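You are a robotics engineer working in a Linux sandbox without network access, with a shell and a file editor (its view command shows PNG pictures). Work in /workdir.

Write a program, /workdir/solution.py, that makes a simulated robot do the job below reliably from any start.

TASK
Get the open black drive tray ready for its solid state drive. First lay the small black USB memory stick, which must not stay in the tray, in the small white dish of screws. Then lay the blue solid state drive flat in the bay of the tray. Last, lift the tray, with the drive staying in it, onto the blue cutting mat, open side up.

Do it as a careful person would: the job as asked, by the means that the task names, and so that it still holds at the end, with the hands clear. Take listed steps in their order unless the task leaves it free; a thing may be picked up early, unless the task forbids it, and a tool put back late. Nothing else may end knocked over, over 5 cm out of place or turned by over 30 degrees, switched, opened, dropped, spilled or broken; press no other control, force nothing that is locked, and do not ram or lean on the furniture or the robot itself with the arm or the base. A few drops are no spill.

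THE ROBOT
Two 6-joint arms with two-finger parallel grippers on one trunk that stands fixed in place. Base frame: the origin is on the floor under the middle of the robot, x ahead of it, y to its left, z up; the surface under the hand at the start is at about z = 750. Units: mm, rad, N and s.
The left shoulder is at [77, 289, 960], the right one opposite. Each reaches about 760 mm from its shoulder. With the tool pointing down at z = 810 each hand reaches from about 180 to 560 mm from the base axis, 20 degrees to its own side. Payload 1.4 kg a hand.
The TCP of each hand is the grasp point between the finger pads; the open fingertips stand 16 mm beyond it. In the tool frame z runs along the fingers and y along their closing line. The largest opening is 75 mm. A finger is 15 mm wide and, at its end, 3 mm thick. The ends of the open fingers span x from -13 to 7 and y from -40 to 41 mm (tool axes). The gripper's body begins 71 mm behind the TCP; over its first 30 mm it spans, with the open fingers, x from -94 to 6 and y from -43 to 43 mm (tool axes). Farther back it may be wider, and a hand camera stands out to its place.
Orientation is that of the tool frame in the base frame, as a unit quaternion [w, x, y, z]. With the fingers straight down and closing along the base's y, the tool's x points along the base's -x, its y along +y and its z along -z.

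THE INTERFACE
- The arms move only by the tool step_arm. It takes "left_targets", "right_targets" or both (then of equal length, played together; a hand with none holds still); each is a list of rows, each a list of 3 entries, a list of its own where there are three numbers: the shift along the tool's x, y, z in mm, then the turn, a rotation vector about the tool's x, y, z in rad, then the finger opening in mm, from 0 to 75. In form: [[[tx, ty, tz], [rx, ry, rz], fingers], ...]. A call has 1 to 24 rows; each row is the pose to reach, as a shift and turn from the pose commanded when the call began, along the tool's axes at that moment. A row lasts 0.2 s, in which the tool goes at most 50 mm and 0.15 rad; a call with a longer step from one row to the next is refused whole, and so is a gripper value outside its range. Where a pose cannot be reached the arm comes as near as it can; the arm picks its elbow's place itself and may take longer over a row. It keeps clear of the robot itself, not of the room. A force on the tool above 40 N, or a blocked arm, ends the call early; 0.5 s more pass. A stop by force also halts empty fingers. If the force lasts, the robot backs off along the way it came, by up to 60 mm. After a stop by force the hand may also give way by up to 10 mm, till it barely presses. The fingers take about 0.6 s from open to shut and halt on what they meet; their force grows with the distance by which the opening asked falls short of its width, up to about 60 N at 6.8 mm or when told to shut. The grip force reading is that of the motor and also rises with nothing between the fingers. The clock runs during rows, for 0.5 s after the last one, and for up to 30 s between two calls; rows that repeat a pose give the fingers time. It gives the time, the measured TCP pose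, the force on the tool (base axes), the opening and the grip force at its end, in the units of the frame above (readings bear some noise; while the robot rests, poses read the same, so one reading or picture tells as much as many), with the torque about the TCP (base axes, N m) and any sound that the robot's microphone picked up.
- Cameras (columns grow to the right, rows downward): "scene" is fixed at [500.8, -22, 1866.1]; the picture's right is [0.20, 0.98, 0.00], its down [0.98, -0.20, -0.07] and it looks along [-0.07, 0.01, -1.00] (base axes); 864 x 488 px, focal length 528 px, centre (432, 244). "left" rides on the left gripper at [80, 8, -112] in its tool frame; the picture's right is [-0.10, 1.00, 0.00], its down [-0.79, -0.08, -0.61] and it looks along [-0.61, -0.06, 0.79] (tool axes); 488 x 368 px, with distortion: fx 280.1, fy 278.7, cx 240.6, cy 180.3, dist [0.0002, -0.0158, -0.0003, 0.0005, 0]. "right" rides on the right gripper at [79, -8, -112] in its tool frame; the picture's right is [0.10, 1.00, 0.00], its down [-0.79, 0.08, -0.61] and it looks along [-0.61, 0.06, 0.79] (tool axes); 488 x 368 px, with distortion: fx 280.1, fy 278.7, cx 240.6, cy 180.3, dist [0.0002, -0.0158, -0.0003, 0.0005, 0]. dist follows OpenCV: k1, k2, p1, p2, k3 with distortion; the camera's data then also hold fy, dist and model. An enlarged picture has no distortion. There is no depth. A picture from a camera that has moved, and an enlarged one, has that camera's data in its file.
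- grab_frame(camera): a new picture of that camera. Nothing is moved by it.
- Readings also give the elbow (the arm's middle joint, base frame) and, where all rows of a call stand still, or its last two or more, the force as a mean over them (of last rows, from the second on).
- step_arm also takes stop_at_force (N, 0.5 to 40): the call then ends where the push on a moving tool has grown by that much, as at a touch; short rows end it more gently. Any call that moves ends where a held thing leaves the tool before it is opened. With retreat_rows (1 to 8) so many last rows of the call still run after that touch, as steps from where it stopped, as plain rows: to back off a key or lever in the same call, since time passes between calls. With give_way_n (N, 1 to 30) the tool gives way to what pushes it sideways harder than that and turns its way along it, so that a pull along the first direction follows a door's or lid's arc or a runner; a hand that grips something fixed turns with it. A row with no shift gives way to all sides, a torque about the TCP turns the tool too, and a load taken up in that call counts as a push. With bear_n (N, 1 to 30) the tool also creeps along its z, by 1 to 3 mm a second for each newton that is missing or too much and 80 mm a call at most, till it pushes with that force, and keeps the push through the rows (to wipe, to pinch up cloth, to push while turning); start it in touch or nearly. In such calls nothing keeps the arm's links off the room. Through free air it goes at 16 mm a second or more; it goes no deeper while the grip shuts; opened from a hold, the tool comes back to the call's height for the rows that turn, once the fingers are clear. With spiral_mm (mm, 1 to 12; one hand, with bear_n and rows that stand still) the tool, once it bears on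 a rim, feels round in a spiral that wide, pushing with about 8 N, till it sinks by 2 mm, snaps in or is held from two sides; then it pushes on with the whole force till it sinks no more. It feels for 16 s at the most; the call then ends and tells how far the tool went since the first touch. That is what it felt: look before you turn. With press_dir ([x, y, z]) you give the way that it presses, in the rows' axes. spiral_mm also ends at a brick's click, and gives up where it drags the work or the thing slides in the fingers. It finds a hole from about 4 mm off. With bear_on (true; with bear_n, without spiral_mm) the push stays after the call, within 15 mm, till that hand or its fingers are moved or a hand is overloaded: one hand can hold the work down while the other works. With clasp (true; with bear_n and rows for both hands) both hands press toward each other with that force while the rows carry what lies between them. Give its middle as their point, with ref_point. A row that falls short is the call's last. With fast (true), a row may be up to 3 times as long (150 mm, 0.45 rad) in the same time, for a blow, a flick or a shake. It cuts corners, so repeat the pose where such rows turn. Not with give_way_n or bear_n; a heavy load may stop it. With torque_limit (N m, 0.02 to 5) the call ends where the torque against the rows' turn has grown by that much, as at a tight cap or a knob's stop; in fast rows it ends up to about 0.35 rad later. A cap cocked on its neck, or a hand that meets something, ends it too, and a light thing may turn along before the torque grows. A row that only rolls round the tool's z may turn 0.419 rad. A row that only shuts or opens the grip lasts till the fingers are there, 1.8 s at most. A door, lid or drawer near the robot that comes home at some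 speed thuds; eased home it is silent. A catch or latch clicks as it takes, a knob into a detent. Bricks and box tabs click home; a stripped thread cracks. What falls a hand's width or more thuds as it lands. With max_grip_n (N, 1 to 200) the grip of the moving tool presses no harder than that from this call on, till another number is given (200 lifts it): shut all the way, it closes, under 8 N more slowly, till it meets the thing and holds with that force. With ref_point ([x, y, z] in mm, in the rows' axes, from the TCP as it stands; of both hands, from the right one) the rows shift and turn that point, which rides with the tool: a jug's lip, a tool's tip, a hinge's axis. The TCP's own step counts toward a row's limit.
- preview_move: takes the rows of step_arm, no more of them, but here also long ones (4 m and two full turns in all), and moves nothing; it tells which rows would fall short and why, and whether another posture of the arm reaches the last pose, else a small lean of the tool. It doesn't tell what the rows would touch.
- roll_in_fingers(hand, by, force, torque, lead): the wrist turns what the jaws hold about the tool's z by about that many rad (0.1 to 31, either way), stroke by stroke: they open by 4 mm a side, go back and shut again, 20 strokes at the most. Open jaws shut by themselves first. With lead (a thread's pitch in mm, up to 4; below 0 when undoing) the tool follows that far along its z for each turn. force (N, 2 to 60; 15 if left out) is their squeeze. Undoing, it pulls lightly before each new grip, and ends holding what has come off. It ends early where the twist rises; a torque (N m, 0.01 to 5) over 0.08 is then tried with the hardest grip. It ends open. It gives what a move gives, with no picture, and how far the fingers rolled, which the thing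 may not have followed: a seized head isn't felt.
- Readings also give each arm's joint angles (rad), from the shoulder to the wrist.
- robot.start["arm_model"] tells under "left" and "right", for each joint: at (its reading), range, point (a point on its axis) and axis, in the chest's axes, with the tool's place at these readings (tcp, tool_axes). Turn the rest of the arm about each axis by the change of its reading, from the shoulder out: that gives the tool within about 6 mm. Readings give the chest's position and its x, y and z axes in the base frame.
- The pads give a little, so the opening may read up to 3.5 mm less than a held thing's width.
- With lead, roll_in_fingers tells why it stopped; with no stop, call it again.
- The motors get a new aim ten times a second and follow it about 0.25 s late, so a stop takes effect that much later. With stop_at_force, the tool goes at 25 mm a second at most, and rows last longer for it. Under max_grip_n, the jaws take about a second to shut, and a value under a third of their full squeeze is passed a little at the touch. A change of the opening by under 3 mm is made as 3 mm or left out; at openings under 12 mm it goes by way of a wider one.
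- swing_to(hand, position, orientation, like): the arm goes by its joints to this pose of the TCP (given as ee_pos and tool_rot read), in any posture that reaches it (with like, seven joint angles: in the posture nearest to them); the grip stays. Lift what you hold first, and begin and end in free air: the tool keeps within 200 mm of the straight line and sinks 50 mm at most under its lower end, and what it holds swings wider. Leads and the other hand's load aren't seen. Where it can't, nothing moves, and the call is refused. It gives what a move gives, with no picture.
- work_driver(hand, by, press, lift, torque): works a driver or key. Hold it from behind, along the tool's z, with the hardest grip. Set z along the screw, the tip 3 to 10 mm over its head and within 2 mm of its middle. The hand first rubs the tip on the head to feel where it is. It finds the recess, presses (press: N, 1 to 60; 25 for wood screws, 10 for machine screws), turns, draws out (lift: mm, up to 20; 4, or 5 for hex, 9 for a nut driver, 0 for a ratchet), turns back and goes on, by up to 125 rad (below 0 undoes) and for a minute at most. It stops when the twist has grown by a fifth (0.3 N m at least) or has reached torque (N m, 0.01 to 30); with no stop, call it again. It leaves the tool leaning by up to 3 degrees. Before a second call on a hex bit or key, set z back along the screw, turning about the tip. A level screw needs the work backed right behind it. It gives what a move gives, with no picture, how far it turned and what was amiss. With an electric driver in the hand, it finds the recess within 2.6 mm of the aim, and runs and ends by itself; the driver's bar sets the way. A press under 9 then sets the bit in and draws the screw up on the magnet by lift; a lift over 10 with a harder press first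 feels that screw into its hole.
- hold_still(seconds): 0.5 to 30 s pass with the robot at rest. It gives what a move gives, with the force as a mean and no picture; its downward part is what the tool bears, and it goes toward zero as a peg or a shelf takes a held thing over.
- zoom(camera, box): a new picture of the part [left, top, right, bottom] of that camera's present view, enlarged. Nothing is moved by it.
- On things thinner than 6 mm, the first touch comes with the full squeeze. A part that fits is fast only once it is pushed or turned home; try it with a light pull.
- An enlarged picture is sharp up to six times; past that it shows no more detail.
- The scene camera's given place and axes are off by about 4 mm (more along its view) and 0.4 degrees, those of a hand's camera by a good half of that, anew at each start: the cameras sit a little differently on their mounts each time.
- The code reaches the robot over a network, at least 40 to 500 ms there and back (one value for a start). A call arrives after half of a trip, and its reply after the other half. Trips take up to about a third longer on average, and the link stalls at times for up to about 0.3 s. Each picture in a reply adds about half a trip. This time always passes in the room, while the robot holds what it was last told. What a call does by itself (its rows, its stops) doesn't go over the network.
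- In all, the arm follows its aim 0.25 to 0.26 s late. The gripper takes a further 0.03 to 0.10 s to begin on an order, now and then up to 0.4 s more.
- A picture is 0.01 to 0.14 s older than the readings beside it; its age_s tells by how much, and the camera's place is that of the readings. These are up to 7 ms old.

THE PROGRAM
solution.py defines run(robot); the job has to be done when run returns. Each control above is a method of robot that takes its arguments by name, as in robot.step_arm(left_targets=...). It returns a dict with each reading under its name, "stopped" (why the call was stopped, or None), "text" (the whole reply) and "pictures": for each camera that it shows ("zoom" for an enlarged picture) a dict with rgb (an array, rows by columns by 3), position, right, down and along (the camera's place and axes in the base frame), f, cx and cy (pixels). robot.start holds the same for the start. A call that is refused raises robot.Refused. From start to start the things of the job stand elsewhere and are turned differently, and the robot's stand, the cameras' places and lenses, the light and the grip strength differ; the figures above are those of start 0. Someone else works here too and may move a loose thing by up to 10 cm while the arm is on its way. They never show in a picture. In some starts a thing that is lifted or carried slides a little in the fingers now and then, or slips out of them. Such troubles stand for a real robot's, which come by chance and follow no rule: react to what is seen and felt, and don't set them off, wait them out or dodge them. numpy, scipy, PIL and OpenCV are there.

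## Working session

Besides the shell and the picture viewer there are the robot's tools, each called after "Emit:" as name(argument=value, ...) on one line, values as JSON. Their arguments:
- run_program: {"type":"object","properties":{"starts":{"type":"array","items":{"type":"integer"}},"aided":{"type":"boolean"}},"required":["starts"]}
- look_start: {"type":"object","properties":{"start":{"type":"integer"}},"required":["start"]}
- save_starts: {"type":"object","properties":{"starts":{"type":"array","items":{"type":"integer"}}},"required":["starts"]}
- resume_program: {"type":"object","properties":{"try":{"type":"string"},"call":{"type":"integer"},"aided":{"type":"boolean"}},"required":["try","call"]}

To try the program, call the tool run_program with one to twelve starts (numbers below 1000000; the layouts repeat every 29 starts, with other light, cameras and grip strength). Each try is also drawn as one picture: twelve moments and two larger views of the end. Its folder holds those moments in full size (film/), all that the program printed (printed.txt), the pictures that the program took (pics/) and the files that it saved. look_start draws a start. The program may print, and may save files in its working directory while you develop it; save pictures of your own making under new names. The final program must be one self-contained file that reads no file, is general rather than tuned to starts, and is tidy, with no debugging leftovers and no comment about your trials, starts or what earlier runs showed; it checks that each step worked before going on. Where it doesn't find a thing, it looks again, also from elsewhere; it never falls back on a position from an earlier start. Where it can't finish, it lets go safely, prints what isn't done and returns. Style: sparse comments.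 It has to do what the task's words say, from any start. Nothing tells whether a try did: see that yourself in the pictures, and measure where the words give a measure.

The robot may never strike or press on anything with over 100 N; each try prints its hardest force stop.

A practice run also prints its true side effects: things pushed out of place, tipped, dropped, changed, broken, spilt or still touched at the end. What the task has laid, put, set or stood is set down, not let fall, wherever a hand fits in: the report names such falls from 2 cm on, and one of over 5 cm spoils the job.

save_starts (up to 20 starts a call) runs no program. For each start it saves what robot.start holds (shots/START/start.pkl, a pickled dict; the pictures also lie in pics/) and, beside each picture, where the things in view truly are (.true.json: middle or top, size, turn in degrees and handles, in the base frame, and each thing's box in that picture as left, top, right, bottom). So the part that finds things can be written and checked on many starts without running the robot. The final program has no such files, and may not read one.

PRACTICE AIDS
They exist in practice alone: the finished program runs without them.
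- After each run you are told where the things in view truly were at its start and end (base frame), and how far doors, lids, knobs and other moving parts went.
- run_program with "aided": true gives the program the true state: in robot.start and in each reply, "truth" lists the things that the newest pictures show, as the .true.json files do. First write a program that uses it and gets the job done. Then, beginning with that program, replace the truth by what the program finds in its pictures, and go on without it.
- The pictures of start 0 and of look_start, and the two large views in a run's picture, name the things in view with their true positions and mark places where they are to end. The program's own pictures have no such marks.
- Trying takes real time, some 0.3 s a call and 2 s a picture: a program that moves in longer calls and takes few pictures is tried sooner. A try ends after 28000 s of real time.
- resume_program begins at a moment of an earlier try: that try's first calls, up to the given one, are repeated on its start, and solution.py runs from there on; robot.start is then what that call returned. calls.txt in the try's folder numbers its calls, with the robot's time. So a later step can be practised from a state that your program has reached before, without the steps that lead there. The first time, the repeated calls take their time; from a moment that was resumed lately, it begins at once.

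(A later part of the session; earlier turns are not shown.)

```bash
cd /workdir; python3 - <<'E'
import cv2,numpy as np
ims=[cv2.imread(f'runs/031_start{s}/film.png')[:595] for s in (247,248,250)]
cv2.imwrite('dev/b.png',np.vstack(ims))
E
for d in runs/029_* runs/030_* runs/031_*; do cmp -s $d/solution.py solution.py || echo differs $d; done; grep -l "left the tool" runs/029_*/printed.txt runs/03[01]_*/printed.txt | wc -l; grep -l "Not done" runs/029_*/printed.txt runs/03[01]_*/printed.txt | wc -l; ls -d runs/029_* runs/03[01]_* | wc -l
```

```text
8
0
34
```

View /workdir/dev/b.png

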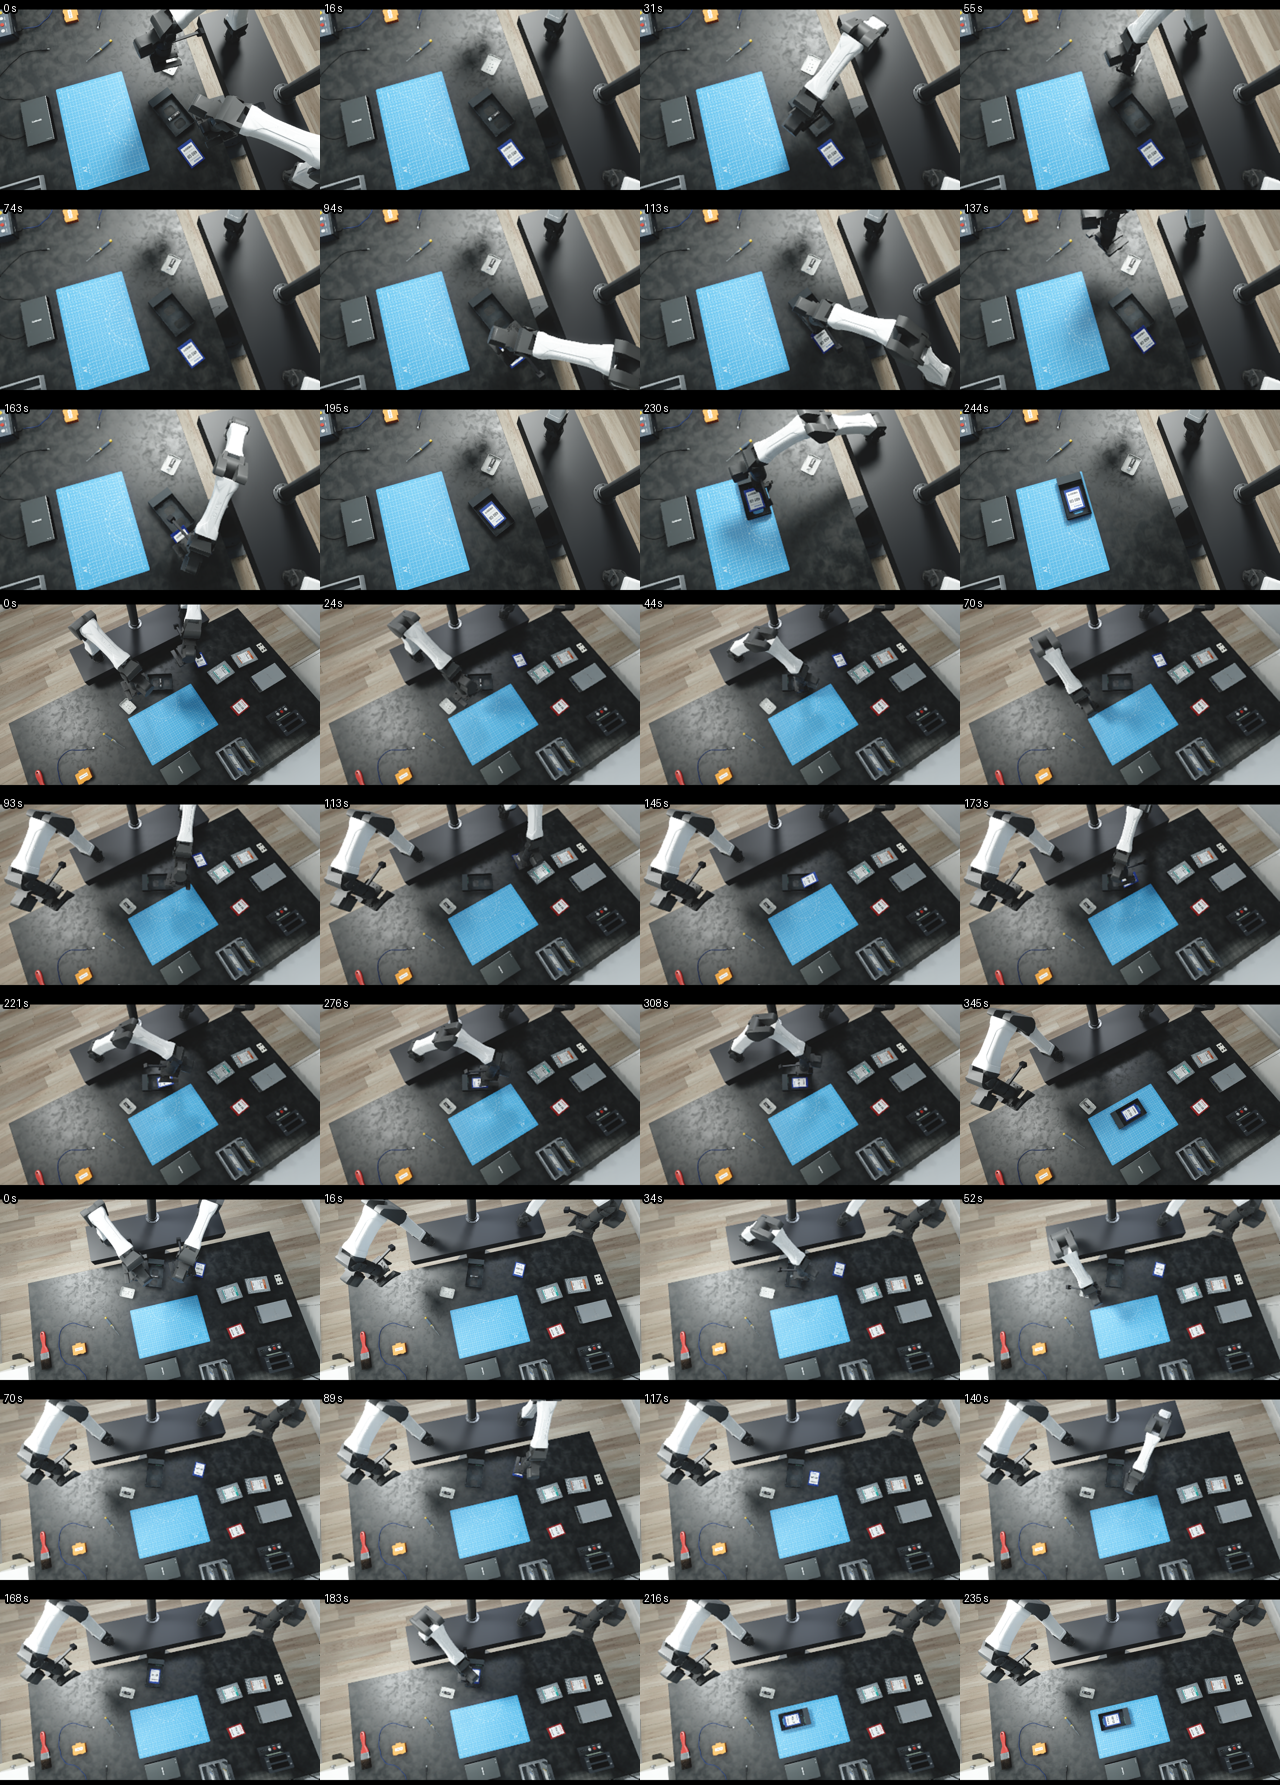

